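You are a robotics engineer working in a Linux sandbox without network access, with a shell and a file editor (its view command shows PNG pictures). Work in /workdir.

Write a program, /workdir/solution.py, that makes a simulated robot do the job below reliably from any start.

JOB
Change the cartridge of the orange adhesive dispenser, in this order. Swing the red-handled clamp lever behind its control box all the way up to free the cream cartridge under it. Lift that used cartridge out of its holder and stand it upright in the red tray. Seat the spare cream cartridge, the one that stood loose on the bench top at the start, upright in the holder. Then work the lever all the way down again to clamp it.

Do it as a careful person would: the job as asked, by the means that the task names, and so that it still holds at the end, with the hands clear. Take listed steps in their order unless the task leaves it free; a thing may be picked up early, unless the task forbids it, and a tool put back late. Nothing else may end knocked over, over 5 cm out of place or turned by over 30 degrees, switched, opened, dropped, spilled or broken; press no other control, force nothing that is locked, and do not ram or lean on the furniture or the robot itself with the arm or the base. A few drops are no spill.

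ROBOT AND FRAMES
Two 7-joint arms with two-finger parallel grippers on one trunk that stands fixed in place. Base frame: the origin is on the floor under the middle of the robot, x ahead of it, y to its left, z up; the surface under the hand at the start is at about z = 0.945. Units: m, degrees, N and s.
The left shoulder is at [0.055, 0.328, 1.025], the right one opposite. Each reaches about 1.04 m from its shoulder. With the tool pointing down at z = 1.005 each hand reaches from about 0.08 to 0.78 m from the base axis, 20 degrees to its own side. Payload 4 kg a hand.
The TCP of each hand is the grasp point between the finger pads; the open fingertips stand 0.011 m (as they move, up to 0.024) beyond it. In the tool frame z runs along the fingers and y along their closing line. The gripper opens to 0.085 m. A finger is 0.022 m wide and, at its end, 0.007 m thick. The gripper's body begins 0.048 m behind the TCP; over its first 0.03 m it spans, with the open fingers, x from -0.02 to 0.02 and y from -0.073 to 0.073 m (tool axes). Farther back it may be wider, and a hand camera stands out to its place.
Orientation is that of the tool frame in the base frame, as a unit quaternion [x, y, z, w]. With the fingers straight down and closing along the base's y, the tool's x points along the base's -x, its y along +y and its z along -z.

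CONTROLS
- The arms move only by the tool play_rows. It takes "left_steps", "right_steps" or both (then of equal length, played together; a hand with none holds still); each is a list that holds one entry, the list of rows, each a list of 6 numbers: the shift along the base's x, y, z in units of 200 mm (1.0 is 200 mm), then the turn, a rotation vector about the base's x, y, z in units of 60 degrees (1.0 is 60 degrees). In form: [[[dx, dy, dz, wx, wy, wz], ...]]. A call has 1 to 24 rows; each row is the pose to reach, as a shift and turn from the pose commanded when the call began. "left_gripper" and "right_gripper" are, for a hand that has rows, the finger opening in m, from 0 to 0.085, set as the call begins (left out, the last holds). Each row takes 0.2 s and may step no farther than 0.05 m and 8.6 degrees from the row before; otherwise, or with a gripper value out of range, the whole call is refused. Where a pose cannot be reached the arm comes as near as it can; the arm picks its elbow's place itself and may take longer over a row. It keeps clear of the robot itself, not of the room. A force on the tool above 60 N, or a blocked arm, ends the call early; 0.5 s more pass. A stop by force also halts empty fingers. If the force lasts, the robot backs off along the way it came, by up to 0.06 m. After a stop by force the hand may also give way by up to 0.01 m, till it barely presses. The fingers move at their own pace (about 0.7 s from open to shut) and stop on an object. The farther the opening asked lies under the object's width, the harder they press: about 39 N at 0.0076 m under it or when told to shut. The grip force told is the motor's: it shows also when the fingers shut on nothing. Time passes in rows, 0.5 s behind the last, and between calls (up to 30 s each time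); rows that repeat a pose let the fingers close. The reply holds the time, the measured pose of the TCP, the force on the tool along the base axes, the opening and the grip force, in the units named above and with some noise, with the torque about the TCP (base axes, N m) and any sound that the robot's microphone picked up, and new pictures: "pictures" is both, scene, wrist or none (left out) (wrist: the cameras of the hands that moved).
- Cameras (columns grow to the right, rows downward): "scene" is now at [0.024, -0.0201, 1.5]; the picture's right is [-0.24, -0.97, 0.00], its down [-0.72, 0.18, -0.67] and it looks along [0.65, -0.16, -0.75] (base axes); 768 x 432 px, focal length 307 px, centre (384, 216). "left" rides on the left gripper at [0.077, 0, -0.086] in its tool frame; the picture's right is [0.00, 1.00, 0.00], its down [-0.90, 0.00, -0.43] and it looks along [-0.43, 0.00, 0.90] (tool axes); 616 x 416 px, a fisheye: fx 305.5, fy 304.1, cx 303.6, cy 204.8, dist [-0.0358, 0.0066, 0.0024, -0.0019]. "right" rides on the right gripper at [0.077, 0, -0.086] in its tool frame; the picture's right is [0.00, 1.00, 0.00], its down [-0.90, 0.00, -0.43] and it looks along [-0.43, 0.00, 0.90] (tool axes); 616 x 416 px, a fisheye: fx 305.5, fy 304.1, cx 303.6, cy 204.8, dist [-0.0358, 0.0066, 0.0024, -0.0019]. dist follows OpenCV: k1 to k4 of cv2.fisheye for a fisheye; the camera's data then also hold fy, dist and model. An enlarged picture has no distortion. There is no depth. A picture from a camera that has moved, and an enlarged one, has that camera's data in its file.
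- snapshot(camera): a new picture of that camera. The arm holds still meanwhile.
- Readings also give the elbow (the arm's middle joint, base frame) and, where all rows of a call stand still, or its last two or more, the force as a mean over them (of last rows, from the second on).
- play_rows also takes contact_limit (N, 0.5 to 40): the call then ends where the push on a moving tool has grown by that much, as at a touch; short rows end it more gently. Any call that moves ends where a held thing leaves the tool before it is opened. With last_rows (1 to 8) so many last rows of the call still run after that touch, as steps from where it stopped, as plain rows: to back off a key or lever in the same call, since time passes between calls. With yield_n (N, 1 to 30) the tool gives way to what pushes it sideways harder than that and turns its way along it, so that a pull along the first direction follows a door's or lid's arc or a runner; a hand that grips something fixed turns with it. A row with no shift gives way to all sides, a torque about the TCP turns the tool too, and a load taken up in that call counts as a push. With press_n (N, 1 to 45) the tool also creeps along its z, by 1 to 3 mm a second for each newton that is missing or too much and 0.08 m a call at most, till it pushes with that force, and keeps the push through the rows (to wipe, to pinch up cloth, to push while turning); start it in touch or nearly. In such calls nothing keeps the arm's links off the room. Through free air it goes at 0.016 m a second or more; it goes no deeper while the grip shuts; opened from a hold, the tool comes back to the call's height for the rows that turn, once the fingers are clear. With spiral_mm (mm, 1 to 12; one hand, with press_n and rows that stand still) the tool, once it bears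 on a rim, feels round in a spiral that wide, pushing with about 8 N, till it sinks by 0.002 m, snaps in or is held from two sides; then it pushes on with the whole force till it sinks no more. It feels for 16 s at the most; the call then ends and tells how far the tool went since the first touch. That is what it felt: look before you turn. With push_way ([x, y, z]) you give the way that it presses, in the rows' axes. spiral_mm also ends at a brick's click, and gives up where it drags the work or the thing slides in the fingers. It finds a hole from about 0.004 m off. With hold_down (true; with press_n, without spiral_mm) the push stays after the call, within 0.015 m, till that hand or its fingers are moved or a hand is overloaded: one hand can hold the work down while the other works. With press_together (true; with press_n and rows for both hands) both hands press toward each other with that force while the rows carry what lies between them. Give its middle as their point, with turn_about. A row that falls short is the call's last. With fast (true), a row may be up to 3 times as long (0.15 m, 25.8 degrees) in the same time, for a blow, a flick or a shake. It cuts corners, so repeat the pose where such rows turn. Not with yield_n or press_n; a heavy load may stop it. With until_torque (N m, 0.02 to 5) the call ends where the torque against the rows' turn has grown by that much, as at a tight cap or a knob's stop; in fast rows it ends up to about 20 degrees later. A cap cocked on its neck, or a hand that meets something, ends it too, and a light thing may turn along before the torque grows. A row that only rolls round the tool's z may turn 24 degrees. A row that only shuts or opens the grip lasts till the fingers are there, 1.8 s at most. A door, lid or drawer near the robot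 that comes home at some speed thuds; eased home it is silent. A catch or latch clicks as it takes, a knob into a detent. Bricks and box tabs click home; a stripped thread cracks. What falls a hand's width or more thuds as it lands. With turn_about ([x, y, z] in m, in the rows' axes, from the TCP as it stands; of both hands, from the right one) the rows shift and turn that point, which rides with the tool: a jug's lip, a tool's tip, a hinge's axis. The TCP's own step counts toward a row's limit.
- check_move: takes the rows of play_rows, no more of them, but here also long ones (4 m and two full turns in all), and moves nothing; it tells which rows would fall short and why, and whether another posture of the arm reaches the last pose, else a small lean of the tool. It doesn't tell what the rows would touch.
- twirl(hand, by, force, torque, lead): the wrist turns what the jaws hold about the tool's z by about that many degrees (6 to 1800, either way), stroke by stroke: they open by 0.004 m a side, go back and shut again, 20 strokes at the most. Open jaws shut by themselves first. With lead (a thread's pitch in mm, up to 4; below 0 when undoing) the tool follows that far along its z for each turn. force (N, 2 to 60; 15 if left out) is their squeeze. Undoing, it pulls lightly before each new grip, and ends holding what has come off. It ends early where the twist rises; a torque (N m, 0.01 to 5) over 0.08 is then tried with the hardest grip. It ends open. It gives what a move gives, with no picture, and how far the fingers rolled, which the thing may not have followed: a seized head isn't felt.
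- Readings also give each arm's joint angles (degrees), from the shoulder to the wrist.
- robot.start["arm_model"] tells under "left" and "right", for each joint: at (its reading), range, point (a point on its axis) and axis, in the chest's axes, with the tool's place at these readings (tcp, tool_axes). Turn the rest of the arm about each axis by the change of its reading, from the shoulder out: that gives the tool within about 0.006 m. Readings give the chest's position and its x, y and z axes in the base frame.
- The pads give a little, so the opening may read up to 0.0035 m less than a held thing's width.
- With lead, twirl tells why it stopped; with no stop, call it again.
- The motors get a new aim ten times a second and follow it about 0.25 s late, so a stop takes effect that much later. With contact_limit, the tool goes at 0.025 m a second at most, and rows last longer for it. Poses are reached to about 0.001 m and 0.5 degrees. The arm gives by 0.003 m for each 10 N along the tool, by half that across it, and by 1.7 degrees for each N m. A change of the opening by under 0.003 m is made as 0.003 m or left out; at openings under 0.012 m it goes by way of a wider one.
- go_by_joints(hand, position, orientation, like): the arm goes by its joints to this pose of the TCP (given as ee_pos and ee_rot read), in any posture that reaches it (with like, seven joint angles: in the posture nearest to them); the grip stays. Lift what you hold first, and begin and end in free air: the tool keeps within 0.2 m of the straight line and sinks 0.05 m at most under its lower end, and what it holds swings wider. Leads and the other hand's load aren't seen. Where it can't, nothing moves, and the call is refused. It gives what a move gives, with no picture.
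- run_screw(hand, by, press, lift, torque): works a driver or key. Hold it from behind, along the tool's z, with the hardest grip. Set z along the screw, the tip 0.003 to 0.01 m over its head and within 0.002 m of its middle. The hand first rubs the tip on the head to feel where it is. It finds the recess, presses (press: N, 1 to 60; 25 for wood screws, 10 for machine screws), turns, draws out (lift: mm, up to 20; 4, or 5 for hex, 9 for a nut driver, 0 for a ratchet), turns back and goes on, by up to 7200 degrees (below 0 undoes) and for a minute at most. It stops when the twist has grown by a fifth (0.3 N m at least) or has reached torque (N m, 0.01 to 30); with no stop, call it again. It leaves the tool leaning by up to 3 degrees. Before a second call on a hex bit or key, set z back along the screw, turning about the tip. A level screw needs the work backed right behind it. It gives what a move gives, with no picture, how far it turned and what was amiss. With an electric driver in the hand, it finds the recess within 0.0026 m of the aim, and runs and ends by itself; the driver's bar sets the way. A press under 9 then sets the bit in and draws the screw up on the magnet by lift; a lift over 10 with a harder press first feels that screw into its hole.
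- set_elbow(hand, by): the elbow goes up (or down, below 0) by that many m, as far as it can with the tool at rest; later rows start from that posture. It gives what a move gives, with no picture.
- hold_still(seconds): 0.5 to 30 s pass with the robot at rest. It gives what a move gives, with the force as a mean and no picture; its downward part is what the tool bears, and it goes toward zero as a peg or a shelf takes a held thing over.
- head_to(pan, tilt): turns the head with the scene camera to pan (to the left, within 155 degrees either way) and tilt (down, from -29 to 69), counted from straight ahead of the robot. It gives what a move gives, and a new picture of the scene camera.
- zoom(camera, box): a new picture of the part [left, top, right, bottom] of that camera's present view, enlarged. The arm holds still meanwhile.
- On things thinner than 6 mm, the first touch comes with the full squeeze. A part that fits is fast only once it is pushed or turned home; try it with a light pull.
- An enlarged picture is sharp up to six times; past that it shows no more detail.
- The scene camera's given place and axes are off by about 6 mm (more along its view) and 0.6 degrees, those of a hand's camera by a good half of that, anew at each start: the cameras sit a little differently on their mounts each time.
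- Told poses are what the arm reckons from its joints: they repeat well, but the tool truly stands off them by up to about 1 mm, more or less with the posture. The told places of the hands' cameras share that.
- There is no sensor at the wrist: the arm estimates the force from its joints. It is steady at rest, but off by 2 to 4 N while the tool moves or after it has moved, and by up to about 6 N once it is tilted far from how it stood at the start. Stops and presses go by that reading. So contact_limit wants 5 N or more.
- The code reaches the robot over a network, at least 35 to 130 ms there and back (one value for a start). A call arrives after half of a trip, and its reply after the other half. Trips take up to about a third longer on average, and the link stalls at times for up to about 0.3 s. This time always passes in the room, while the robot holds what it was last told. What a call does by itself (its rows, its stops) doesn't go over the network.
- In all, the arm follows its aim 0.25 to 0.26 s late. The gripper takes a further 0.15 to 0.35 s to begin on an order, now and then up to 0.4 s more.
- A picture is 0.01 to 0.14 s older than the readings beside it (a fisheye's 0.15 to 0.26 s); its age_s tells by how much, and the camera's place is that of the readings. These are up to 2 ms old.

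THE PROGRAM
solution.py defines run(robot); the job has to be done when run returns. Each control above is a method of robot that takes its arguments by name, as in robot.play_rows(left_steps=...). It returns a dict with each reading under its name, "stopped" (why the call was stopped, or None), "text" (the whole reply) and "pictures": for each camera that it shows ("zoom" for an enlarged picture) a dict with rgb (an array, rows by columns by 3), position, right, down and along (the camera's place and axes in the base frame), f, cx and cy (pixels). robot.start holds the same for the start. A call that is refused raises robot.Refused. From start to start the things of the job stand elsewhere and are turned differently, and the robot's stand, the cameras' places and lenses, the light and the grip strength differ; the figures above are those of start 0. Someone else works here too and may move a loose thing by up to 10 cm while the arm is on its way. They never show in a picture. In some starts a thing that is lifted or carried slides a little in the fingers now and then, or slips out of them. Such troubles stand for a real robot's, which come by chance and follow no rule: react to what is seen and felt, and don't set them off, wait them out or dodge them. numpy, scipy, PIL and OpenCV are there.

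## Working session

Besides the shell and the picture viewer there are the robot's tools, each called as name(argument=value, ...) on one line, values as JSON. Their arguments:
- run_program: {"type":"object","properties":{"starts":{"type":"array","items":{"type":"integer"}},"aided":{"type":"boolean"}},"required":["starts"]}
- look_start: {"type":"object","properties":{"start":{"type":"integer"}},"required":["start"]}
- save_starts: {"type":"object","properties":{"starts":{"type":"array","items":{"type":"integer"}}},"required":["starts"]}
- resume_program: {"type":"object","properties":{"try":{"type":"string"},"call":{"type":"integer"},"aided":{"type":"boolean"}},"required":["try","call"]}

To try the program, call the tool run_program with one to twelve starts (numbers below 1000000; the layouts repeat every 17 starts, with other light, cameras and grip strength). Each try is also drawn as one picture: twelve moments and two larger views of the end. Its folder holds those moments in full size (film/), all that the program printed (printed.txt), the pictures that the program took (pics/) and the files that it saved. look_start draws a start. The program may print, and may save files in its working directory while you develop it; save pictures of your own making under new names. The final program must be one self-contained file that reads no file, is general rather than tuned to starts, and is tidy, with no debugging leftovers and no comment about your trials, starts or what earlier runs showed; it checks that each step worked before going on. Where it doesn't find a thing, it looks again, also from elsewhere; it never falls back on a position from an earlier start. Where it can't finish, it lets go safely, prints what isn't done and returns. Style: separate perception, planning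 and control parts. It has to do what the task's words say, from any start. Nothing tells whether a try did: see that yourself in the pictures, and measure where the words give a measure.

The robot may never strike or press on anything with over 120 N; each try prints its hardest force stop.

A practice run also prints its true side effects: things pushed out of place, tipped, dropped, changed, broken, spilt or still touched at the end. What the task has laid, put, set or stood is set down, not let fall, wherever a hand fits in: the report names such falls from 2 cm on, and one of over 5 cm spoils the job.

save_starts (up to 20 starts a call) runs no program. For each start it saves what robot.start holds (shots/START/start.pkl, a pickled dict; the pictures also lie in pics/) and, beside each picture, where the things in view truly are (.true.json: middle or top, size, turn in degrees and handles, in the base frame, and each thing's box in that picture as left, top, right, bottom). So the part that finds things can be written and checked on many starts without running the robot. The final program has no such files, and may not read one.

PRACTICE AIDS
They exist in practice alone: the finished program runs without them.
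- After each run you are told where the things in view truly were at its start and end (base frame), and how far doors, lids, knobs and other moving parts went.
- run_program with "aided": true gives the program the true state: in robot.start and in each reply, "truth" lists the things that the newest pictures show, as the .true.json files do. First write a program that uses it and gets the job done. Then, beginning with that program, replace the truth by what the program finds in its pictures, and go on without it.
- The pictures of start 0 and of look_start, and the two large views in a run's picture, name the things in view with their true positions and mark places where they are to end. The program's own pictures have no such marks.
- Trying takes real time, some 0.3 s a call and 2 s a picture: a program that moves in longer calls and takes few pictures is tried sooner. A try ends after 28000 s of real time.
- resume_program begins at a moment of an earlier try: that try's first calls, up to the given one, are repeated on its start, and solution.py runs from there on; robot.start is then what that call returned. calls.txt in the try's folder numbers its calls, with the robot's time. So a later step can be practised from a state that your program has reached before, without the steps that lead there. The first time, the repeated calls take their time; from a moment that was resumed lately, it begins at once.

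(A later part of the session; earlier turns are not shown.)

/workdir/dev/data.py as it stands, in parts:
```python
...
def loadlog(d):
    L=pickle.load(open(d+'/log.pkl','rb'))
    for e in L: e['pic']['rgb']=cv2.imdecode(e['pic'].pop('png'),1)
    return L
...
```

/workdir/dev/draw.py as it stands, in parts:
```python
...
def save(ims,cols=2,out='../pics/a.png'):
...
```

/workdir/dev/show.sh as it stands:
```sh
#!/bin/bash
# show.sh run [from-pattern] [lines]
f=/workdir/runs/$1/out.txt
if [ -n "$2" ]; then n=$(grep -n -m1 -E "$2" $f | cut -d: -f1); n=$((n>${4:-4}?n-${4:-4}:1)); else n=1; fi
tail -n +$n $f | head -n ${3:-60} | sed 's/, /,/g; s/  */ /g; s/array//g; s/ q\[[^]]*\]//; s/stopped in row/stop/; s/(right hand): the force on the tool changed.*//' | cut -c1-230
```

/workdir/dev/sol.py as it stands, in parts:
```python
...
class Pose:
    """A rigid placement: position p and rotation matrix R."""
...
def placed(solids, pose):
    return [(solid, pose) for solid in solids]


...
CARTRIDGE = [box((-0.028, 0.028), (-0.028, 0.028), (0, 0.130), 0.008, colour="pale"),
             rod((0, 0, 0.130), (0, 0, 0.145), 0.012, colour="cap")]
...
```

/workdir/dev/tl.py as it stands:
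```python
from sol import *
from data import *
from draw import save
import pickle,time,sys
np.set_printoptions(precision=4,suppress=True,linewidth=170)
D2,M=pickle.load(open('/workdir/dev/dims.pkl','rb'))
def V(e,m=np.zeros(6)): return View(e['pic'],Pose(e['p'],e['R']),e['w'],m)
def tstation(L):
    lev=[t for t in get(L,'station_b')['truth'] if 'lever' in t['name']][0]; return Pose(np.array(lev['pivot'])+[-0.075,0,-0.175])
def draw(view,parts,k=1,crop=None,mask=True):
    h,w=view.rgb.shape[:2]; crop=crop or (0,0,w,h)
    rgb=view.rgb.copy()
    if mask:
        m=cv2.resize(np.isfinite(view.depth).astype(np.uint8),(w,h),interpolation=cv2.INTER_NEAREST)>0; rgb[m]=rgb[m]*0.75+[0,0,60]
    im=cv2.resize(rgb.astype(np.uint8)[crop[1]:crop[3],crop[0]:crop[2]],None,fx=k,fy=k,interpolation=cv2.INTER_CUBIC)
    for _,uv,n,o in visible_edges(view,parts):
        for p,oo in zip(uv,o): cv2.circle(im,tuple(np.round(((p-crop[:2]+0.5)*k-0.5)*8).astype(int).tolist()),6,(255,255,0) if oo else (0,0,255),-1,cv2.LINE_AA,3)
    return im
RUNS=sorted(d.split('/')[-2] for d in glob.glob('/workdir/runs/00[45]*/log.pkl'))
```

run_program(starts=[17,20,21,22,24,28,29,30,32,33], aided=true)

```text
start 17: the program ran to its end; ended at 337 s after 259 calls; force stops 0; side effects: none; picture: runs/009_start17/film.png
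truly, at the start (base frame, m): adhesive coupling lever middle [0.644, -0.133, 1.05], turned to 100.1 degrees (shut 0.0, open 103.0); adhesive cartridge middle [0.66, -0.12, 0.953], turned -90.0 degrees; hold tray top [0.264, 0.093, 0.864], turned -167.0 degrees; adhesive cartridge middle [0.363, -0.163, 0.932], turned 44.0 degrees; adhesive holder top [0.66, -0.12, 0.88], turned -90.0 degrees; curing plate heat dial middle [0.309, -0.38, 0.902], turned to -0.0 degrees (shut 0.0, open 180.0); adhesive dispenser dose button middle [0.42, -0.175, 0.915], slid to -0.0 (shut 0.0, open 0.005); adhesive dispenser power switch middle [0.419, -0.095, 0.908], turned to 90.0 degrees (shut 0.0, open 90.0); pleating machine crank middle [0.53, 0.615, 1.026], turned to 0.0 degrees (shut 0.0, open 360.0); parts tray middle [0.264, 0.093, 0.88], turned -167.0 degrees; adhesive turntable middle [0.56, 0.07, 0.929], turned to 0.0 degrees (shut 0.0, open 360.0); pleating roller middle [0.53, 0.63, 0.938], turned to 0.0 degrees (shut 0.0, open 360.0); pleating roller carriage middle [0.53, 0.63, 0.938], slid to -0.0 (shut 0.0, open 0.012); filter end cap middle [0.29, -0.649, 0.867], turned 90.0 degrees; pleat pack middle [0.491, -0.691, 0.915], turned 90.0 degrees
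truly, at the end (base frame, m): adhesive coupling lever middle [0.747, -0.133, 1.146], turned to -0.0 degrees (shut 0.0, open 103.0); adhesive cartridge middle [0.264, 0.093, 0.936], turned -67.0 degrees; hold tray top [0.264, 0.093, 0.864], turned -167.0 degrees; adhesive cartridge middle [0.372, -0.163, 0.932], turned 42.0 degrees; adhesive holder top [0.66, -0.12, 0.88], turned -90.0 degrees; adhesive dispenser dose button middle [0.42, -0.175, 0.915], slid to -0.0 (shut 0.0, open 0.005); adhesive dispenser power switch middle [0.419, -0.095, 0.908], turned to 90.0 degrees (shut 0.0, open 90.0); curing plate heat dial middle [0.309, -0.38, 0.902], turned to -0.0 degrees (shut 0.0, open 180.0); pleating machine crank middle [0.53, 0.615, 1.026], turned to 0.0 degrees (shut 0.0, open 360.0)
truly, parts that move: adhesive coupling lever turns from 0 (shut) to 103 (open) degrees: 100.1 at the start, -0 to 100.1 on the way, -0 at the end; curing plate heat dial turns from 0 (shut) to 180 (open) degrees: -0 at the start, -0 to -0 on the way, -0 at the end; adhesive dispenser dose button slides from 0 (shut) to 5 (open) mm: -0 at the start, -0 to -0 on the way, -0 at the end; adhesive dispenser power switch turns from 0 (shut) to 90 (open) degrees: 90 at the start, 90 to 90 on the way, 90 at the end; pleating machine crank turns from 0 (shut) to 360 (open) degrees: 0 at the start, 0 to 0 on the way, 0 at the end; adhesive turntable turns from 0 (shut) to 360 (open) degrees: 0 at the start, 0 to 0 on the way, 0 at the end; pleating roller turns from 0 (shut) to 360 (open) degrees: 0 at the start, 0 to 0 on the way, 0 at the end; pleating roller carriage slides from 0 (shut) to 12 (open) mm: -0 at the start, -0 to -0 on the way, -0 at the end
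Setback: the fingers did not get round the spare cartridge.
Setback: the fingers did not get round the spare cartridge.
Setback: the fingers did not get round the spare cartridge.
Setback: the fingers did not get round the spare cartridge.
Setback: the fingers did not get round the spare cartridge.
Setback: the fingers did not get round the spare cartridge.
Setback: the fingers did not get round the spare cartridge.
Setback: the fingers did not get round the spare cartridge.
Setback: the fingers did not get round the spare cartridge.
Setback: the fingers did not get round the spare cartridge.
Setback: the fingers did not get round the spare cartridge.
Setback: the fingers did not get round the spare cartridge.
Setback: the fingers did not get round the spare cartridge.
Stopped: too many setbacks.
Not done: seat the spare cartridge; clamp it.

start 20: the program ran to its end; ended at 185 s after 129 calls; force stops 0; side effects: none; picture: runs/009_start20/film.png
truly, at the start (base frame, m): adhesive coupling lever middle [0.644, -0.083, 1.05], turned to 100.1 degrees (shut 0.0, open 103.0); adhesive cartridge middle [0.66, -0.07, 0.953], turned -90.0 degrees; hold tray top [0.262, 0.067, 0.864], turned -134.0 degrees; adhesive cartridge middle [0.343, -0.167, 0.932], turned 173.0 degrees; adhesive holder top [0.66, -0.07, 0.88], turned -90.0 degrees; curing plate heat dial middle [0.309, -0.33, 0.902], turned to -0.0 degrees (shut 0.0, open 180.0); adhesive dispenser dose button middle [0.42, -0.125, 0.915], slid to -0.0 (shut 0.0, open 0.005); adhesive turntable middle [0.56, 0.12, 0.929], turned to 0.0 degrees (shut 0.0, open 360.0); adhesive dispenser power switch middle [0.419, -0.045, 0.908], turned to 90.0 degrees (shut 0.0, open 90.0); pleating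 machine crank middle [0.53, 0.665, 1.026], turned to 0.0 degrees (shut 0.0, open 360.0); filter end cap middle [0.29, -0.604, 0.867], turned 90.0 degrees; parts tray middle [0.262, 0.067, 0.88], turned -134.0 degrees; pleat pack middle [0.491, -0.641, 0.915], turned 90.0 degrees; pleating roller middle [0.53, 0.68, 0.938], turned to 0.0 degrees (shut 0.0, open 360.0); pleating roller carriage middle [0.53, 0.68, 0.938], slid to -0.0 (shut 0.0, open 0.012)
truly, at the end (base frame, m): adhesive coupling lever middle [0.644, -0.083, 1.05], turned to 100.1 degrees (shut 0.0, open 103.0); adhesive cartridge middle [0.262, 0.066, 0.936], turned -74.0 degrees; hold tray top [0.262, 0.067, 0.864], turned -134.0 degrees; adhesive cartridge middle [0.661, -0.069, 0.952], turned -180.0 degrees; adhesive holder top [0.66, -0.07, 0.88], turned -90.0 degrees; adhesive dispenser dose button middle [0.42, -0.125, 0.915], slid to -0.0 (shut 0.0, open 0.005); curing plate heat dial middle [0.309, -0.33, 0.902], turned to -0.0 degrees (shut 0.0, open 180.0); adhesive dispenser power switch middle [0.419, -0.045, 0.908], turned to 90.0 degrees (shut 0.0, open 90.0); pleating machine crank middle [0.53, 0.665, 1.026], turned to 0.0 degrees (shut 0.0, open 360.0)
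truly, parts that move: adhesive coupling lever turns from 0 (shut) to 103 (open) degrees: 100.1 at the start, -0 to 100.1 on the way, 100.1 at the end; curing plate heat dial turns from 0 (shut) to 180 (open) degrees: -0 at the start, -0 to -0 on the way, -0 at the end; adhesive dispenser dose button slides from 0 (shut) to 5 (open) mm: -0 at the start, -0 to -0 on the way, -0 at the end; adhesive turntable turns from 0 (shut) to 360 (open) degrees: 0 at the start, 0 to 0 on the way, 0 at the end; adhesive dispenser power switch turns from 0 (shut) to 90 (open) degrees: 90 at the start, 90 to 90 on the way, 90 at the end; pleating machine crank turns from 0 (shut) to 360 (open) degrees: 0 at the start, 0 to 0 on the way, 0 at the end; pleating roller turns from 0 (shut) to 360 (open) degrees: 0 at the start, 0 to 0 on the way, 0 at the end; pleating roller carriage slides from 0 (shut) to 12 (open) mm: -0 at the start, -0 to -0 on the way, -0 at the end
The cartridge is changed and clamped.

start 21: the program ran to its end; ended at 193 s after 130 calls; force stops 0; side effects: none; picture: runs/009_start21/film.png
truly, at the start (base frame, m): adhesive coupling lever middle [0.644, -0.183, 1.05], turned to 100.1 degrees (shut 0.0, open 103.0); adhesive cartridge middle [0.66, -0.17, 0.953], turned -90.0 degrees; hold tray top [0.338, 0.233, 0.864], turned -161.0 degrees; adhesive cartridge middle [0.238, -0.213, 0.932], turned -43.0 degrees; adhesive holder top [0.66, -0.17, 0.88], turned -90.0 degrees; adhesive dispenser dose button middle [0.42, -0.225, 0.915], slid to -0.0 (shut 0.0, open 0.005); curing plate heat dial middle [0.309, -0.43, 0.902], turned to -0.0 degrees (shut 0.0, open 180.0); parts tray middle [0.338, 0.233, 0.88], turned -161.0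 degrees; adhesive dispenser power switch middle [0.419, -0.145, 0.908], turned to 90.0 degrees (shut 0.0, open 90.0); pleating machine crank middle [0.53, 0.565, 1.026], turned to 0.0 degrees (shut 0.0, open 360.0); pleating roller middle [0.53, 0.58, 0.938], turned to 0.0 degrees (shut 0.0, open 360.0); adhesive turntable middle [0.56, 0.02, 0.929], turned to 0.0 degrees (shut 0.0, open 360.0); filter paper reel middle [0.74, 0.58, 1.15], turned to 0.0 degrees (shut 0.0, open 360.0)
truly, at the end (base frame, m): adhesive coupling lever middle [0.644, -0.183, 1.05], turned to 100.1 degrees (shut 0.0, open 103.0); adhesive cartridge middle [0.338, 0.232, 0.936], turned -71.0 degrees; hold tray top [0.338, 0.233, 0.864], turned -161.0 degrees; adhesive cartridge middle [0.66, -0.17, 0.952], turned -1.0 degrees; adhesive holder top [0.66, -0.17, 0.88], turned -90.0 degrees; adhesive dispenser dose button middle [0.42, -0.225, 0.915], slid to -0.0 (shut 0.0, open 0.005); adhesive dispenser power switch middle [0.419, -0.145, 0.908], turned to 90.0 degrees (shut 0.0, open 90.0); curing plate heat dial middle [0.309, -0.43, 0.902], turned to -0.0 degrees (shut 0.0, open 180.0); pleating machine crank middle [0.53, 0.565, 1.026], turned to 0.0 degrees (shut 0.0, open 360.0); adhesive turntable middle [0.56, 0.02, 0.929], turned to 0.0 degrees (shut 0.0, open 360.0); pleating machine nip knob middle [0.469, 0.73, 0.93], turned to -0.0 degrees (shut 0.0, open 90.0)
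truly, parts that move: adhesive coupling lever turns from 0 (shut) to 103 (open) degrees: 100.1 at the start, -0 to 100.1 on the way, 100.1 at the end; adhesive dispenser dose button slides from 0 (shut) to 5 (open) mm: -0 at the start, -0 to -0 on the way, -0 at the end; curing plate heat dial turns from 0 (shut) to 180 (open) degrees: -0 at the start, -0 to -0 on the way, -0 at the end; adhesive dispenser power switch turns from 0 (shut) to 90 (open) degrees: 90 at the start, 90 to 90 on the way, 90 at the end; pleating machine crank turns from 0 (shut) to 360 (open) degrees: 0 at the start, 0 to 0 on the way, 0 at the end; pleating roller turns from 0 (shut) to 360 (open) degrees: 0 at the start, 0 to 0 on the way, 0 at the end; adhesive turntable turns from 0 (shut) to 360 (open) degrees: 0 at the start, 0 to 0 on the way, 0 at the end; filter paper reel turns from 0 (shut) to 360 (open) degrees: 0 at the start, 0 to 0 on the way, 0 at the end
The cartridge is changed and clamped.

start 22: the program ran to its end; ended at 184 s after 132 calls; force stops 0; side effects: none; picture: runs/009_start22/film.png
truly, at the start (base frame, m): adhesive coupling lever middle [0.694, -0.033, 1.05], turned to 100.1 degrees (shut 0.0, open 103.0); adhesive cartridge middle [0.71, -0.02, 0.953], turned -90.0 degrees; hold tray top [0.34, 0.23, 0.864], turned -125.0 degrees; adhesive cartridge middle [0.335, -0.052, 0.932], turned -92.0 degrees; adhesive holder top [0.71, -0.02, 0.88], turned -90.0 degrees; curing plate heat dial middle [0.359, -0.28, 0.902], turned to -0.0 degrees (shut 0.0, open 180.0); parts tray middle [0.34, 0.23, 0.88], turned -125.0 degrees; adhesive dispenser dose button middle [0.47, -0.075, 0.915], slid to -0.0 (shut 0.0, open 0.005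); adhesive turntable middle [0.61, 0.17, 0.929], turned to 0.0 degrees (shut 0.0, open 360.0); filter end cap middle [0.385, -0.59, 0.867], turned 90.0 degrees; pleat pack middle [0.541, -0.591, 0.915], turned 90.0 degrees; adhesive dispenser power switch middle [0.469, 0.005, 0.908], turned to 90.0 degrees (shut 0.0, open 90.0); pleating machine crank middle [0.58, 0.715, 1.026], turned to 0.0 degrees (shut 0.0, open 360.0)
truly, at the end (base frame, m): adhesive coupling lever middle [0.694, -0.033, 1.05], turned to 100.1 degrees (shut 0.0, open 103.0); adhesive cartridge middle [0.34, 0.229, 0.936], turned -75.0 degrees; hold tray top [0.34, 0.23, 0.864], turned -125.0 degrees; adhesive cartridge middle [0.71, -0.02, 0.952], turned -90.0 degrees; adhesive holder top [0.71, -0.02, 0.88], turned -90.0 degrees; curing plate heat dial middle [0.359, -0.28, 0.902], turned to -0.0 degrees (shut 0.0, open 180.0); adhesive dispenser dose button middle [0.47, -0.075, 0.915], slid to -0.0 (shut 0.0, open 0.005); adhesive dispenser power switch middle [0.469, 0.005, 0.908], turned to 90.0 degrees (shut 0.0, open 90.0)
truly, parts that move: adhesive coupling lever turns from 0 (shut) to 103 (open) degrees: 100.1 at the start, -0 to 100.1 on the way, 100.1 at the end; curing plate heat dial turns from 0 (shut) to 180 (open) degrees: -0 at the start, -0 to -0 on the way, -0 at the end; adhesive dispenser dose button slides from 0 (shut) to 5 (open) mm: -0 at the start, -0 to -0 on the way, -0 at the end; adhesive turntable turns from 0 (shut) to 360 (open) degrees: 0 at the start, 0 to 0 on the way, 0 at the end; adhesive dispenser power switch turns from 0 (shut) to 90 (open) degrees: 90 at the start, 90 to 90 on the way, 90 at the end; pleating machine crank turns from 0 (shut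) to 360 (open) degrees: 0 at the start, 0 to 0 on the way, 0 at the end
The cartridge is changed and clamped.

start 24: the program ran to its end; ended at 201 s after 132 calls; force stops 0; side effects: none; picture: runs/009_start24/film.png
truly, at the start (base frame, m): adhesive coupling lever middle [0.644, -0.033, 1.05], turned to 100.1 degrees (shut 0.0, open 103.0); adhesive cartridge middle [0.66, -0.02, 0.953], turned -90.0 degrees; hold tray top [0.25, 0.098, 0.864], turned -104.0 degrees; adhesive cartridge middle [0.374, -0.096, 0.932], turned -24.0 degrees; adhesive holder top [0.66, -0.02, 0.88], turned -90.0 degrees; curing plate heat dial middle [0.309, -0.28, 0.902], turned to -0.0 degrees (shut 0.0, open 180.0); adhesive turntable middle [0.56, 0.17, 0.929], turned to 0.0 degrees (shut 0.0, open 360.0); adhesive dispenser dose button middle [0.42, -0.075, 0.915], slid to -0.0 (shut 0.0, open 0.005); filter end cap middle [0.29, -0.545, 0.867], turned 90.0 degrees; pleat pack middle [0.491, -0.591, 0.915], turned 90.0 degrees; parts tray middle [0.25, 0.098, 0.88], turned -104.0 degrees; adhesive dispenser power switch middle [0.419, 0.005, 0.908], turned to 90.0 degrees (shut 0.0, open 90.0); pleating machine crank middle [0.53, 0.715, 1.026], turned to 0.0 degrees (shut 0.0, open 360.0); filter end cap middle [0.29, -0.67, 0.867], turned 90.0 degrees
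truly, at the end (base frame, m): adhesive coupling lever middle [0.644, -0.033, 1.05], turned to 100.1 degrees (shut 0.0, open 103.0); adhesive cartridge middle [0.25, 0.098, 0.936], turned -64.0 degrees; hold tray top [0.25, 0.098, 0.864], turned -104.0 degrees; adhesive cartridge middle [0.66, -0.02, 0.952], turned 0.0 degrees; adhesive holder top [0.66, -0.02, 0.88], turned -90.0 degrees; curing plate heat dial middle [0.309, -0.28, 0.902], turned to -0.0 degrees (shut 0.0, open 180.0); adhesive dispenser dose button middle [0.42, -0.075, 0.915], slid to -0.0 (shut 0.0, open 0.005); adhesive dispenser power switch middle [0.419, 0.005, 0.908], turned to 90.0 degrees (shut 0.0, open 90.0); pleating machine crank middle [0.53, 0.715, 1.026], turned to 0.0 degrees (shut 0.0, open 360.0)
truly, parts that move: adhesive coupling lever turns from 0 (shut) to 103 (open) degrees: 100.1 at the start, -0 to 100.1 on the way, 100.1 at the end; curing plate heat dial turns from 0 (shut) to 180 (open) degrees: -0 at the start, -0 to -0 on the way, -0 at the end; adhesive turntable turns from 0 (shut) to 360 (open) degrees: 0 at the start, 0 to 0 on the way, 0 at the end; adhesive dispenser dose button slides from 0 (shut) to 5 (open) mm: -0 at the start, -0 to -0 on the way, -0 at the end; adhesive dispenser power switch turns from 0 (shut) to 90 (open) degrees: 90 at the start, 90 to 90 on the way, 90 at the end; pleating machine crank turns from 0 (shut) to 360 (open) degrees: 0 at the start, 0 to 0 on the way, 0 at the end
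The cartridge is changed and clamped.

start 28: the program ran to its end; ended at 182 s after 129 calls; force stops 0; side effects: none; picture: runs/009_start28/film.png
truly, at the start (base frame, m): adhesive coupling lever middle [0.644, -0.083, 1.05], turned to 100.1 degrees (shut 0.0, open 103.0); adhesive cartridge middle [0.66, -0.07, 0.953], turned -90.0 degrees; hold tray top [0.276, 0.176, 0.864], turned 120.0 degrees; adhesive cartridge middle [0.263, -0.114, 0.932], turned 105.0 degrees; adhesive holder top [0.66, -0.07, 0.88], turned -90.0 degrees; curing plate heat dial middle [0.309, -0.33, 0.902], turned to -0.0 degrees (shut 0.0, open 180.0); adhesive dispenser dose button middle [0.42, -0.125, 0.915], slid to -0.0 (shut 0.0, open 0.005); parts tray middle [0.276, 0.176, 0.88], turned 120.0 degrees; adhesive turntable middle [0.56, 0.12, 0.929], turned to 0.0 degrees (shut 0.0, open 360.0); adhesive dispenser power switch middle [0.419, -0.045, 0.908], turned to 90.0 degrees (shut 0.0, open 90.0); pleating machine crank middle [0.53, 0.665, 1.026], turned to 0.0 degrees (shut 0.0, open 360.0); pleat pack middle [0.491, -0.641, 0.915], turned 90.0 degrees; filter end cap middle [0.335, -0.64, 0.867], turned 90.0 degrees; pleating roller middle [0.53, 0.68, 0.938], turned to 0.0 degrees (shut 0.0, open 360.0); pleating roller carriage middle [0.53, 0.68, 0.938], slid to -0.0 (shut 0.0, open 0.012)
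truly, at the end (base frame, m): adhesive coupling lever middle [0.644, -0.083, 1.05], turned to 100.1 degrees (shut 0.0, open 103.0); adhesive cartridge middle [0.277, 0.177, 0.936], turned -70.0 degrees; hold tray top [0.276, 0.176, 0.864], turned 120.0 degrees; adhesive cartridge middle [0.66, -0.07, 0.952], turned 90.0 degrees; adhesive holder top [0.66, -0.07, 0.88], turned -90.0 degrees; adhesive dispenser dose button middle [0.42, -0.125, 0.915], slid to -0.0 (shut 0.0, open 0.005); curing plate heat dial middle [0.309, -0.33, 0.902], turned to -0.0 degrees (shut 0.0, open 180.0); adhesive dispenser power switch middle [0.419, -0.045, 0.908], turned to 90.0 degrees (shut 0.0, open 90.0); pleating machine crank middle [0.53, 0.665, 1.026], turned to 0.0 degrees (shut 0.0, open 360.0)
truly, parts that move: adhesive coupling lever turns from 0 (shut) to 103 (open) degrees: 100.1 at the start, -0 to 100.1 on the way, 100.1 at the end; curing plate heat dial turns from 0 (shut) to 180 (open) degrees: -0 at the start, -0 to -0 on the way, -0 at the end; adhesive dispenser dose button slides from 0 (shut) to 5 (open) mm: -0 at the start, -0 to -0 on the way, -0 at the end; adhesive turntable turns from 0 (shut) to 360 (open) degrees: 0 at the start, 0 to 0 on the way, 0 at the end; adhesive dispenser power switch turns from 0 (shut) to 90 (open) degrees: 90 at the start, 90 to 90 on the way, 90 at the end; pleating machine crank turns from 0 (shut) to 360 (open) degrees: 0 at the start, 0 to 0 on the way, 0 at the end; pleating roller turns from 0 (shut) to 360 (open) degrees: 0 at the start, 0 to 0 on the way, 0 at the end; pleating roller carriage slides from 0 (shut) to 12 (open) mm: -0 at the start, -0 to -0 on the way, -0 at the end
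The cartridge is changed and clamped.

start 29: the program ran to its end; ended at 198 s after 141 calls; force stops 0; side effects: none; picture: runs/009_start29/film.png
truly, at the start (base frame, m): adhesive coupling lever middle [0.644, -0.083, 1.05], turned to 100.1 degrees (shut 0.0, open 103.0); adhesive cartridge middle [0.66, -0.07, 0.953], turned -90.0 degrees; hold tray top [0.254, 0.292, 0.864], turned -87.0 degrees; adhesive cartridge middle [0.252, -0.114, 0.932], turned 14.0 degrees; adhesive holder top [0.66, -0.07, 0.88], turned -90.0 degrees; curing plate heat dial middle [0.309, -0.33, 0.902], turned to -0.0 degrees (shut 0.0, open 180.0); parts tray middle [0.254, 0.292, 0.88], turned -87.0 degrees; adhesive dispenser dose button middle [0.42, -0.125, 0.915], slid to -0.0 (shut 0.0, open 0.005); adhesive turntable middle [0.56, 0.12, 0.929], turned to 0.0 degrees (shut 0.0, open 360.0); adhesive dispenser power switch middle [0.419, -0.045, 0.908], turned to 90.0 degrees (shut 0.0, open 90.0); pleating machine crank middle [0.53, 0.665, 1.026], turned to 0.0 degrees (shut 0.0, open 360.0); pleat pack middle [0.491, -0.641, 0.915], turned 90.0 degrees; filter end cap middle [0.255, -0.64, 0.867], turned 90.0 degrees; pleating roller middle [0.53, 0.68, 0.938], turned to 0.0 degrees (shut 0.0, open 360.0); pleating roller carriage middle [0.53, 0.68, 0.938], slid to -0.0 (shut 0.0, open 0.012)
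truly, at the end (base frame, m): adhesive coupling lever middle [0.644, -0.083, 1.05], turned to 100.1 degrees (shut 0.0, open 103.0); adhesive cartridge middle [0.254, 0.292, 0.936], turned -47.0 degrees; hold tray top [0.254, 0.292, 0.864], turned -87.0 degrees; adhesive cartridge middle [0.66, -0.07, 0.952], turned 0.0 degrees; adhesive holder top [0.66, -0.07, 0.88], turned -90.0 degrees; adhesive dispenser dose button middle [0.42, -0.125, 0.915], slid to -0.0 (shut 0.0, open 0.005); curing plate heat dial middle [0.309, -0.33, 0.902], turned to -0.0 degrees (shut 0.0, open 180.0); adhesive dispenser power switch middle [0.419, -0.045, 0.908], turned to 90.0 degrees (shut 0.0, open 90.0); pleating machine crank middle [0.53, 0.665, 1.026], turned to 0.0 degrees (shut 0.0, open 360.0)
truly, parts that move: adhesive coupling lever turns from 0 (shut) to 103 (open) degrees: 100.1 at the start, -0 to 100.1 on the way, 100.1 at the end; curing plate heat dial turns from 0 (shut) to 180 (open) degrees: -0 at the start, -0 to -0 on the way, -0 at the end; adhesive dispenser dose button slides from 0 (shut) to 5 (open) mm: -0 at the start, -0 to -0 on the way, -0 at the end; adhesive turntable turns from 0 (shut) to 360 (open) degrees: 0 at the start, 0 to 0 on the way, 0 at the end; adhesive dispenser power switch turns from 0 (shut) to 90 (open) degrees: 90 at the start, 90 to 90 on the way, 90 at the end; pleating machine crank turns from 0 (shut) to 360 (open) degrees: 0 at the start, 0 to 0 on the way, 0 at the end; pleating roller turns from 0 (shut) to 360 (open) degrees: 0 at the start, 0 to 0 on the way, 0 at the end; pleating roller carriage slides from 0 (shut) to 12 (open) mm: -0 at the start, -0 to -0 on the way, -0 at the end
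The cartridge is changed and clamped.

start 30: the program ran to its end; ended at 172 s after 129 calls; force stops 0; side effects: none; picture: runs/009_start30/film.png
truly, at the start (base frame, m): adhesive coupling lever middle [0.694, -0.033, 1.05], turned to 100.1 degrees (shut 0.0, open 103.0); adhesive cartridge middle [0.71, -0.02, 0.953], turned -90.0 degrees; hold tray top [0.377, 0.184, 0.864], turned 77.0 degrees; adhesive cartridge middle [0.277, -0.074, 0.932], turned -92.0 degrees; curing plate heat dial middle [0.359, -0.28, 0.902], turned to -0.0 degrees (shut 0.0, open 180.0); parts tray middle [0.377, 0.184, 0.88], turned 77.0 degrees; adhesive dispenser dose button middle [0.47, -0.075, 0.915], slid to -0.0 (shut 0.0, open 0.005); adhesive turntable middle [0.61, 0.17, 0.929], turned to 0.0 degrees (shut 0.0, open 360.0); pleat pack middle [0.541, -0.591, 0.915], turned 90.0 degrees; filter end cap middle [0.307, -0.59, 0.867], turned 90.0 degrees; adhesive dispenser power switch middle [0.469, 0.005, 0.908], turned to 90.0 degrees (shut 0.0, open 90.0); pleating machine crank middle [0.58, 0.715, 1.026], turned to 0.0 degrees (shut 0.0, open 360.0)
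truly, at the end (base frame, m): adhesive coupling lever middle [0.694, -0.033, 1.05], turned to 100.1 degrees (shut 0.0, open 103.0); adhesive cartridge middle [0.378, 0.184, 0.936], turned -73.0 degrees; hold tray top [0.377, 0.184, 0.864], turned 77.0 degrees; adhesive cartridge middle [0.71, -0.021, 0.952], turned -90.0 degrees; curing plate heat dial middle [0.359, -0.28, 0.902], turned to -0.0 degrees (shut 0.0, open 180.0); adhesive dispenser dose button middle [0.47, -0.075, 0.915], slid to -0.0 (shut 0.0, open 0.005); adhesive dispenser power switch middle [0.469, 0.005, 0.908], turned to 90.0 degrees (shut 0.0, open 90.0)
truly, parts that move: adhesive coupling lever turns from 0 (shut) to 103 (open) degrees: 100.1 at the start, -0 to 100.1 on the way, 100.1 at the end; curing plate heat dial turns from 0 (shut) to 180 (open) degrees: -0 at the start, -0 to -0 on the way, -0 at the end; adhesive dispenser dose button slides from 0 (shut) to 5 (open) mm: -0 at the start, -0 to -0 on the way, -0 at the end; adhesive turntable turns from 0 (shut) to 360 (open) degrees: 0 at the start, 0 to 0 on the way, 0 at the end; adhesive dispenser power switch turns from 0 (shut) to 90 (open) degrees: 90 at the start, 90 to 90 on the way, 90 at the end; pleating machine crank turns from 0 (shut) to 360 (open) degrees: 0 at the start, 0 to 0 on the way, 0 at the end
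The cartridge is changed and clamped.

start 32: the program ran to its end; ended at 185 s after 132 calls; force stops 0; side effects: none; picture: runs/009_start32/film.png
truly, at the start (base frame, m): adhesive coupling lever middle [0.694, -0.033, 1.05], turned to 100.1 degrees (shut 0.0, open 103.0); adhesive cartridge middle [0.71, -0.02, 0.953], turned -90.0 degrees; hold tray top [0.372, 0.111, 0.864], turned -76.0 degrees; adhesive cartridge middle [0.433, -0.115, 0.932], turned 103.0 degrees; adhesive holder top [0.71, -0.02, 0.88], turned -90.0 degrees; curing plate heat dial middle [0.359, -0.28, 0.902], turned to -0.0 degrees (shut 0.0, open 180.0); parts tray middle [0.372, 0.111, 0.88], turned -76.0 degrees; adhesive dispenser dose button middle [0.47, -0.075, 0.915], slid to -0.0 (shut 0.0, open 0.005); adhesive turntable middle [0.61, 0.17, 0.929], turned to 0.0 degrees (shut 0.0, open 360.0); filter end cap middle [0.395, -0.59, 0.867], turned 90.0 degrees; pleat pack middle [0.541, -0.591, 0.915], turned 90.0 degrees; adhesive dispenser power switch middle [0.469, 0.005, 0.908], turned to 90.0 degrees (shut 0.0, open 90.0); pleating machine crank middle [0.58, 0.715, 1.026], turned to 0.0 degrees (shut 0.0, open 360.0)
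truly, at the end (base frame, m): adhesive coupling lever middle [0.694, -0.033, 1.05], turned to 100.1 degrees (shut 0.0, open 103.0); adhesive cartridge middle [0.373, 0.111, 0.936], turned -76.0 degrees; hold tray top [0.372, 0.111, 0.864], turned -76.0 degrees; adhesive cartridge middle [0.71, -0.021, 0.952], turned 90.0 degrees; adhesive holder top [0.71, -0.02, 0.88], turned -90.0 degrees; curing plate heat dial middle [0.359, -0.28, 0.902], turned to -0.0 degrees (shut 0.0, open 180.0); adhesive dispenser dose button middle [0.47, -0.075, 0.915], slid to -0.0 (shut 0.0, open 0.005); adhesive dispenser power switch middle [0.469, 0.005, 0.908], turned to 90.0 degrees (shut 0.0, open 90.0)
truly, parts that move: adhesive coupling lever turns from 0 (shut) to 103 (open) degrees: 100.1 at the start, -0 to 100.1 on the way, 100.1 at the end; curing plate heat dial turns from 0 (shut) to 180 (open) degrees: -0 at the start, -0 to -0 on the way, -0 at the end; adhesive dispenser dose button slides from 0 (shut) to 5 (open) mm: -0 at the start, -0 to -0 on the way, -0 at the end; adhesive turntable turns from 0 (shut) to 360 (open) degrees: 0 at the start, 0 to 0 on the way, 0 at the end; adhesive dispenser power switch turns from 0 (shut) to 90 (open) degrees: 90 at the start, 90 to 90 on the way, 90 at the end; pleating machine crank turns from 0 (shut) to 360 (open) degrees: 0 at the start, 0 to 0 on the way, 0 at the end
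The cartridge is changed and clamped.

start 33: the program ran to its end; ended at 175 s after 130 calls; force stops 0; side effects: none; picture: runs/009_start33/film.png
truly, at the start (base frame, m): adhesive coupling lever middle [0.644, -0.033, 1.05], turned to 100.1 degrees (shut 0.0, open 103.0); adhesive cartridge middle [0.66, -0.02, 0.953], turned -90.0 degrees; hold tray top [0.334, 0.322, 0.864], turned -131.0 degrees; adhesive cartridge middle [0.326, -0.078, 0.932], turned 166.0 degrees; adhesive holder top [0.66, -0.02, 0.88], turned -90.0 degrees; curing plate heat dial middle [0.309, -0.28, 0.902], turned to -0.0 degrees (shut 0.0, open 180.0); parts tray middle [0.334, 0.322, 0.88], turned -131.0 degrees; adhesive turntable middle [0.56, 0.17, 0.929], turned to 0.0 degrees (shut 0.0, open 360.0); adhesive dispenser dose button middle [0.42, -0.075, 0.915], slid to -0.0 (shut 0.0, open 0.005); pleat pack middle [0.491, -0.591, 0.915], turned 90.0 degrees; filter end cap middle [0.29, -0.562, 0.867], turned 90.0 degrees; adhesive dispenser power switch middle [0.419, 0.005, 0.908], turned to 90.0 degrees (shut 0.0, open 90.0); pleating machine crank middle [0.53, 0.715, 1.026], turned to 0.0 degrees (shut 0.0, open 360.0); filter end cap middle [0.29, -0.687, 0.867], turned 90.0 degrees
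truly, at the end (base frame, m): adhesive coupling lever middle [0.644, -0.033, 1.05], turned to 100.1 degrees (shut 0.0, open 103.0); adhesive cartridge middle [0.335, 0.322, 0.936], turned -71.0 degrees; hold tray top [0.334, 0.322, 0.864], turned -131.0 degrees; adhesive cartridge middle [0.66, -0.02, 0.952], turned 180.0 degrees; adhesive holder top [0.66, -0.02, 0.88], turned -90.0 degrees; curing plate heat dial middle [0.309, -0.28, 0.902], turned to -0.0 degrees (shut 0.0, open 180.0); adhesive dispenser dose button middle [0.42, -0.075, 0.915], slid to -0.0 (shut 0.0, open 0.005); adhesive dispenser power switch middle [0.419, 0.005, 0.908], turned to 90.0 degrees (shut 0.0, open 90.0); pleating machine crank middle [0.53, 0.715, 1.026], turned to 0.0 degrees (shut 0.0, open 360.0)
truly, parts that move: adhesive coupling lever turns from 0 (shut) to 103 (open) degrees: 100.1 at the start, -0 to 100.2 on the way, 100.1 at the end; curing plate heat dial turns from 0 (shut) to 180 (open) degrees: -0 at the start, -0 to -0 on the way, -0 at the end; adhesive turntable turns from 0 (shut) to 360 (open) degrees: 0 at the start, 0 to 0 on the way, 0 at the end; adhesive dispenser dose button slides from 0 (shut) to 5 (open) mm: -0 at the start, -0 to -0 on the way, -0 at the end; adhesive dispenser power switch turns from 0 (shut) to 90 (open) degrees: 90 at the start, 90 to 90 on the way, 90 at the end; pleating machine crank turns from 0 (shut) to 360 (open) degrees: 0 at the start, 0 to 0 on the way, 0 at the end
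The cartridge is changed and clamped.
```

```bash
cd /workdir/dev; ./show.sh 009_start17 "pick spare" 40 0 | cut -c1-200; grep -n "check:" ../runs/009_*/out.txt | cut -c1-220 | head -20
```

```text
pick spare
 play t117.9 n2 {'right_gripper': 0.08} p[0.2415,0.0835,1.0443] F[1.4,1.1,-0.8] w0.0809/0.1 
 play t123.0 n19 p[0.3196,-0.1132,1.0034] F[1.4,0.4,1.8] w0.0809/0.1 
 look 14 [ 0.3199 -0.1134 1.003 ] a[-36. -35. -46.] | T [([0.264,0.093,0.936],0),([0.363,-0.163,0.932],0)]
 update_cartridge True 0.1s {'used': ([0.2638,0.0936,0.9355],0,23),'spare': ([0.3636,-0.1634,0.9315],0,-46)}
 play t125.8 n1 p[0.3195,-0.1173,1.0049] F[1.1,1.1,0.6] w0.0809/0.0 
 play t129.6 n16 {'contact_limit': 10} p[0.3598,-0.1594,0.9559] F[0.0,-0.1,0.8] w0.0803/0.0 
 look 15 [ 0.3596 -0.159 0.9561] a[-36. -35. -46.] | T [([0.264,0.093,0.936],0),([0.363,-0.163,0.932],0)]
 play t132.8 n2 {'right_gripper': 0.0} p[0.3592,-0.1584,0.957] F[0.3,-1.1,5.7] w0.0657/21.6 
 play t136.2 n2 {'right_gripper': 0.08} p[0.3589,-0.1583,0.957] F[0.3,-0.3,0.4] w0.0803/0.0 
 play t137.5 n3 p[0.3198,-0.1185,1.004] F[2.1,-0.4,0.5] w0.0803/0.1 
>>> Setback: the fingers did not get round the spare cartridge.
free_hand
pick spare
 play t138.5 n2 {'right_gripper': 0.08} p[0.3199,-0.1185,1.0037] F[2.1,-0.6,0.8] w0.0803/0.1 
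 play t139.8 n1 p[0.3189,-0.1179,1.004] F[1.4,0.4,0.8] w0.0803/0.1 
 look 16 [ 0.319 -0.118 1.0039] a[-36. -35. -46.] | T [([0.264,0.093,0.936],0),([0.363,-0.163,0.932],0)]
 update_cartridge True 0.1s {'used': ([0.2638,0.0936,0.9355],0,23),'spare': ([0.3639,-0.1631,0.9317],0,-46)}
 play t142.6 n1 p[0.3206,-0.1165,1.0053] F[0.8,0.4,0.7] w0.0803/0.2 
 play t146.4 n16 {'contact_limit': 10} p[0.3592,-0.1592,0.9554] F[0.6,0.1,1.1] w0.0803/0.0 
 look 17 [ 0.3594 -0.159 0.9557] a[-36. -34. -46.] | T [([0.264,0.093,0.936],0),([0.363,-0.163,0.932],0)]
 play t149.6 n2 {'right_gripper': 0.0} p[0.3594,-0.1584,0.9562] F[1.0,-0.3,1.7] w0.0664/20.6 
 play t152.2 n2 {'right_gripper': 0.08} p[0.3594,-0.1583,0.9562] F[1.1,0.4,0.7] w0.08/0.1 
 play t153.4 n3 p[0.3199,-0.1176,1.0049] F[0.4,-0.4,1.1] w0.08/0.0 
>>> Setback: the fingers did not get round the spare cartridge.
free_hand
pick spare
 play t154.4 n2 {'right_gripper': 0.08} p[0.3195,-0.118,1.0039] F[0.5,-0.1,1.6] w0.08/0.1 
 play t155.8 n1 p[0.3201,-0.117,1.0054] F[0.3,0.8,0.2] w0.08/0.0 
 look 18 [ 0.3201 -0.117 1.0052] a[-36. -34. -46.] | T [([0.264,0.093,0.936],0),([0.364,-0.163,0.932],0)]
 update_cartridge True 0.1s {'used': ([0.2638,0.0936,0.9355],0,23),'spare': ([0.3643,-0.1634,0.9317],0,-46)}
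 play t158.5 n1 p[0.32,-0.118,1.005] F[0.1,1.2,0.3] w0.08/0.2 
 play t162.3 n16 {'contact_limit': 10} p[0.3605,-0.1594,0.9561] F[1.6,0.5,-0.1] w0.08/0.0 
 look 19 [ 0.3604 -0.1589 0.9564] a[-36. -35. -46.] | T [([0.264,0.093,0.936],0),([0.364,-0.163,0.932],0)]
 play t165.8 n2 {'right_gripper': 0.0} p[0.3598,-0.1581,0.9569] F[1.3,-1.0,4.7] w0.0657/21.7 
 play t168.4 n2 {'right_gripper': 0.08} p[0.3607,-0.1588,0.9558] F[1.7,0.1,0.7] w0.0803/0.0 
 play t169.6 n3 p[0.3187,-0.1178,1.0055] F[2.8,-0.3,-1.0] w0.0803/0.0 
>>> Setback: the fingers did not get round the spare cartridge.
free_hand
pick spare
../runs/009_start29/out.txt:51:   check: right hand would fall short: row 7, 8, 9, 10 (row 7: the arm would meet the other arm; short by 0.078 m and 0.0 degrees; another posture of the arm reaches the last pose)
../runs/009_start29/out.txt:52:   check: right hand would fall short: row 7, 8, 9, 10 (row 7: the arm would meet the other arm; short by 0.064 m and 0.0 degrees; another posture of the arm reaches the last pose)
../runs/009_start29/out.txt:53:   check: right hand would fall short: row 7, 8, 9, 10 (row 7: the arm would meet the other arm; short by 0.05 m and 0.0 degrees; another posture of the arm reaches the last pose)
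../runs/009_start29/out.txt:54:   check: right hand would fall short: row 7, 8, 9, 10 (row 7: the arm would meet the other arm; short by 0.06 m and 0.0 degrees; another posture of the arm reaches the last pose)
../runs/009_start29/out.txt:55:   check: right hand would fall short: row 7, 8, 9, 10 (row 7: the arm would meet the other arm; short by 0.046 m and 0.0 degrees; another posture of the arm reaches the last pose)
../runs/009_start29/out.txt:56:   check: right hand would fall short: row 7, 8, 9, 10 (row 7: the arm would meet the other arm; short by 0.03 m and 0.0 degrees; another posture of the arm reaches the last pose)
../runs/009_start29/out.txt:57:   check: right hand would fall short: row 7, 8, 9, 10 (row 7: the arm would meet the other arm; short by 0.089 m and 0.0 degrees; another posture of the arm reaches the last pose)
../runs/009_start29/out.txt:58:   check: right hand would fall short: row 7, 8, 9, 10 (row 7: the arm would meet the other arm; short by 0.077 m and 0.0 degrees; another posture of the arm reaches the last pose)
../runs/009_start29/out.txt:59:   check: right hand would fall short: row 7, 8, 9, 10 (row 7: the arm would meet the other arm; short by 0.063 m and 0.0 degrees; another posture of the arm reaches the last pose)
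../runs/009_start29/out.txt:60:   check: right hand would fall short: row 6, 7, 8, 9, 10 (row 6: the arm would meet the other arm; short by 0.006 m and 0.0 degrees; no clear posture reaches the last pose from here; it do
../runs/009_start29/out.txt:61:   check: right hand would fall short: row 7, 8, 9, 10 (row 7: the arm would meet the other arm; short by 0.097 m and 0.0 degrees; no clear posture reaches the last pose from here; it does 
../runs/009_start29/out.txt:62:   check: right hand would fall short: row 7, 8, 9, 10 (row 7: the arm would meet the other arm; short by 0.084 m and 0.0 degrees; no clear posture reaches the last pose from here; it does 
```

View /workdir/runs/009_start17/film.png

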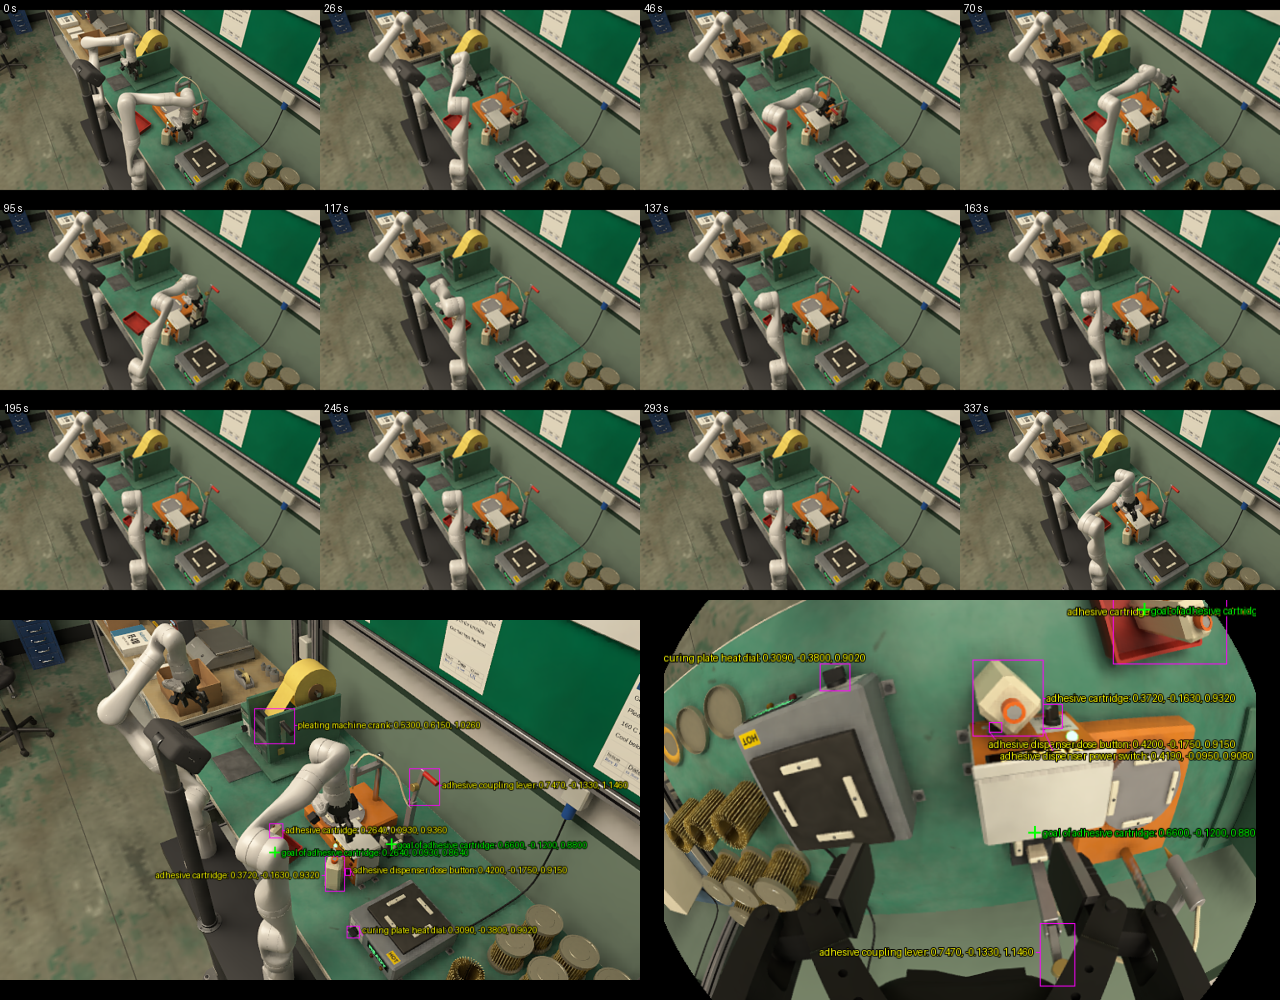

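```bash
cd /workdir/dev; sed -n 44,50p ../runs/009_start29/out.txt | cut -c1-220; sed -n 63,72p ../runs/009_start29/out.txt | cut -c1-220; cat data.py | head -40; cat draw.py | head -30
python - <<'E'
from tl import *
L=loadlog('009_start17')
e=L[15]; v=V(e,e['mount'])
p,R=e['scene']['cartridges']['spare']
save([draw(v,placed(CARTRIDGE,Pose(p,R)),2,(100,100,520,416),False)])
E
```

```text
   play t82.2 n15 {'contact_limit': 10} p[0.6593, -0.0702, 0.9901] F[0.9, 0.0, 2.7] w0.0808/0.0 q[26, 38, -3, 67, 13, 59, 147]  
  look 9 [ 0.6594 -0.07    0.9908] a[ -0. -20.   0.]  | T [([0.66, -0.07, 0.952], 0), ([0.252, -0.114, 0.932], 0)]
   play t85.5 n2 {'right_gripper': 0.0} p[0.6594, -0.0698, 0.9908] F[0.3, 0.1, 2.3] w0.0559/20.5 q[26, 37, -3, 67, 13, 59, 147]  
   play t89.0 n9 {'contact_limit': 25} p[0.6599, -0.0692, 1.0324] F[-0.6, 0.0, -4.2] w0.0559/21.0 q[26, 36, -2, 62, 12, 65, 149]  
   play t89.7 n1  p[0.6596, -0.0705, 1.0491] F[1.2, 0.2, -2.8] w0.0559/20.6 q[26, 36, -3, 59, 12, 68, 149]  
  look 10 [ 0.6596 -0.0706  1.0498] a[  0. -20.   0.] | held [0.0371 0.0006 0.1052] tilt 0.4 | T [([0.661, -0.071, 1.012], 0), ([0.252, -0.114, 0.932], 0)]
put used
   play t106.9 n20  p[0.2949, 0.2106, 1.2294] F[1.3, -1.7, -3.3] w0.0559/19.8 q[68, 32, -12, 31, 19, 101, 146]  
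   play t109.9 n9  p[0.2515, 0.2932, 1.036] F[1.0, -0.7, -2.6] w0.0559/21.2 q[67, 39, -24, 59, 29, 71, 132]  
  look 11 [0.2515 0.2937 1.0359] a[ 13. -14.  43.] | held [0.0367 0.0004 0.1053] tilt 0.2 | T [([0.252, 0.294, 0.998], 0), ([0.252, -0.114, 0.932], 0)]
   update_tray True 0.0s [0.254 0.292 0.86 ]
   play t112.0 n1  p[0.2534, 0.292, 1.0362] F[0.5, 0.5, -2.9] w0.0559/21.2 q[67, 39, -24, 59, 29, 71, 133]  
   play t115.6 n15 {'contact_limit': 8} p[0.2539, 0.2918, 0.975] F[1.4, -0.8, 0.1] w0.0559/20.2 q[66, 41, -24, 67, 31, 62, 130] stopped in row 15 (right hand): the force on the tool changed by as much as was asked; the c
  look 12 [0.2546 0.2909 0.975 ] a[ 13. -14.  43.] | held [0.0371 0.0005 0.1052] tilt 0.3 | T [([0.255, 0.291, 0.937], 0), ([0.252, -0.114, 0.932], 0)]
let_go
   play t118.2 n2 {'right_gripper': 0.08} p[0.2536, 0.2912, 0.975] F[2.0, -0.4, 1.0] w0.0808/0.0 q[66, 40, -23, 67, 31, 62, 129]  
   play t119.5 n3  p[0.2353, 0.2737, 1.0456] F[1.4, -0.1, -0.5] w0.0808/0.1 q[66, 35, -25, 64, 29, 70, 131]  
import pickle,glob,cv2,numpy as np
def loadlog(d):
    L=pickle.load(open(d+'/log.pkl','rb'))
    for e in L: e['pic']['rgb']=cv2.imdecode(e['pic'].pop('png'),1)
    return L
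def get(L,tag): return [e for e in L if e['tag']==tag][-1]
from camlib import *
from PIL import Image
import itertools
def boxedges(lo,hi):
    C=np.array(list(itertools.product(*zip(lo,hi))))
    return [(C[i],C[j]) for i in range(8) for j in range(i) if (C[i]!=C[j]).sum()==1]
def circle(c,r,axis=2,n=32):
    a=np.linspace(0,2*np.pi,n+1); o=[i for i in range(3) if i!=axis]
    P=np.tile(np.array(c,float),(n+1,1)); P[:,o[0]]+=r*np.cos(a); P[:,o[1]]+=r*np.sin(a)
    return list(zip(P[:-1],P[1:]))
def overlay(cam,edges,crop=None,k=2,col=(255,255,0)):
    h,w=cam.rgb.shape[:2]; crop=crop or (0,0,w,h)
    im=cv2.resize(cam.rgb[crop[1]:crop[3],crop[0]:crop[2]],None,fx=k,fy=k,interpolation=cv2.INTER_CUBIC)
    for a,b in edges:
        P=np.linspace(a,b,12); uv=(cam.proj(P)-crop[:2])*k-0.5
        cv2.polylines(im,[np.round(uv*8).astype(np.int32)],False,col,1,cv2.LINE_AA,3)
    return im
def save(ims,cols=2,out='../pics/a.png'):
    rows=[ims[i:i+cols] for i in range(0,len(ims),cols)]
    W=max(sum(i.shape[1] for i in r) for r in rows);H=sum(max(i.shape[0] for i in r) for r in rows)
    o=np.zeros((H,W,3),np.uint8);y=0
    for r in rows:
        x=0
        for i in r: o[y:y+i.shape[0],x:x+i.shape[1]]=i; x+=i.shape[1]
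        y+=max(i.shape[0] for i in r)
    Image.fromarray(o).save(out)Traceback (most recent call last):
  File "<stdin>", line 2, in <module>
  File "/workdir/dev/data.py", line 3, in loadlog
    L=pickle.load(open(d+'/log.pkl','rb'))
                  ~~~~^^^^^^^^^^^^^^^^^^^
FileNotFoundError: [Errno 2] No such file or directory: '009_start17/log.pkl'
```

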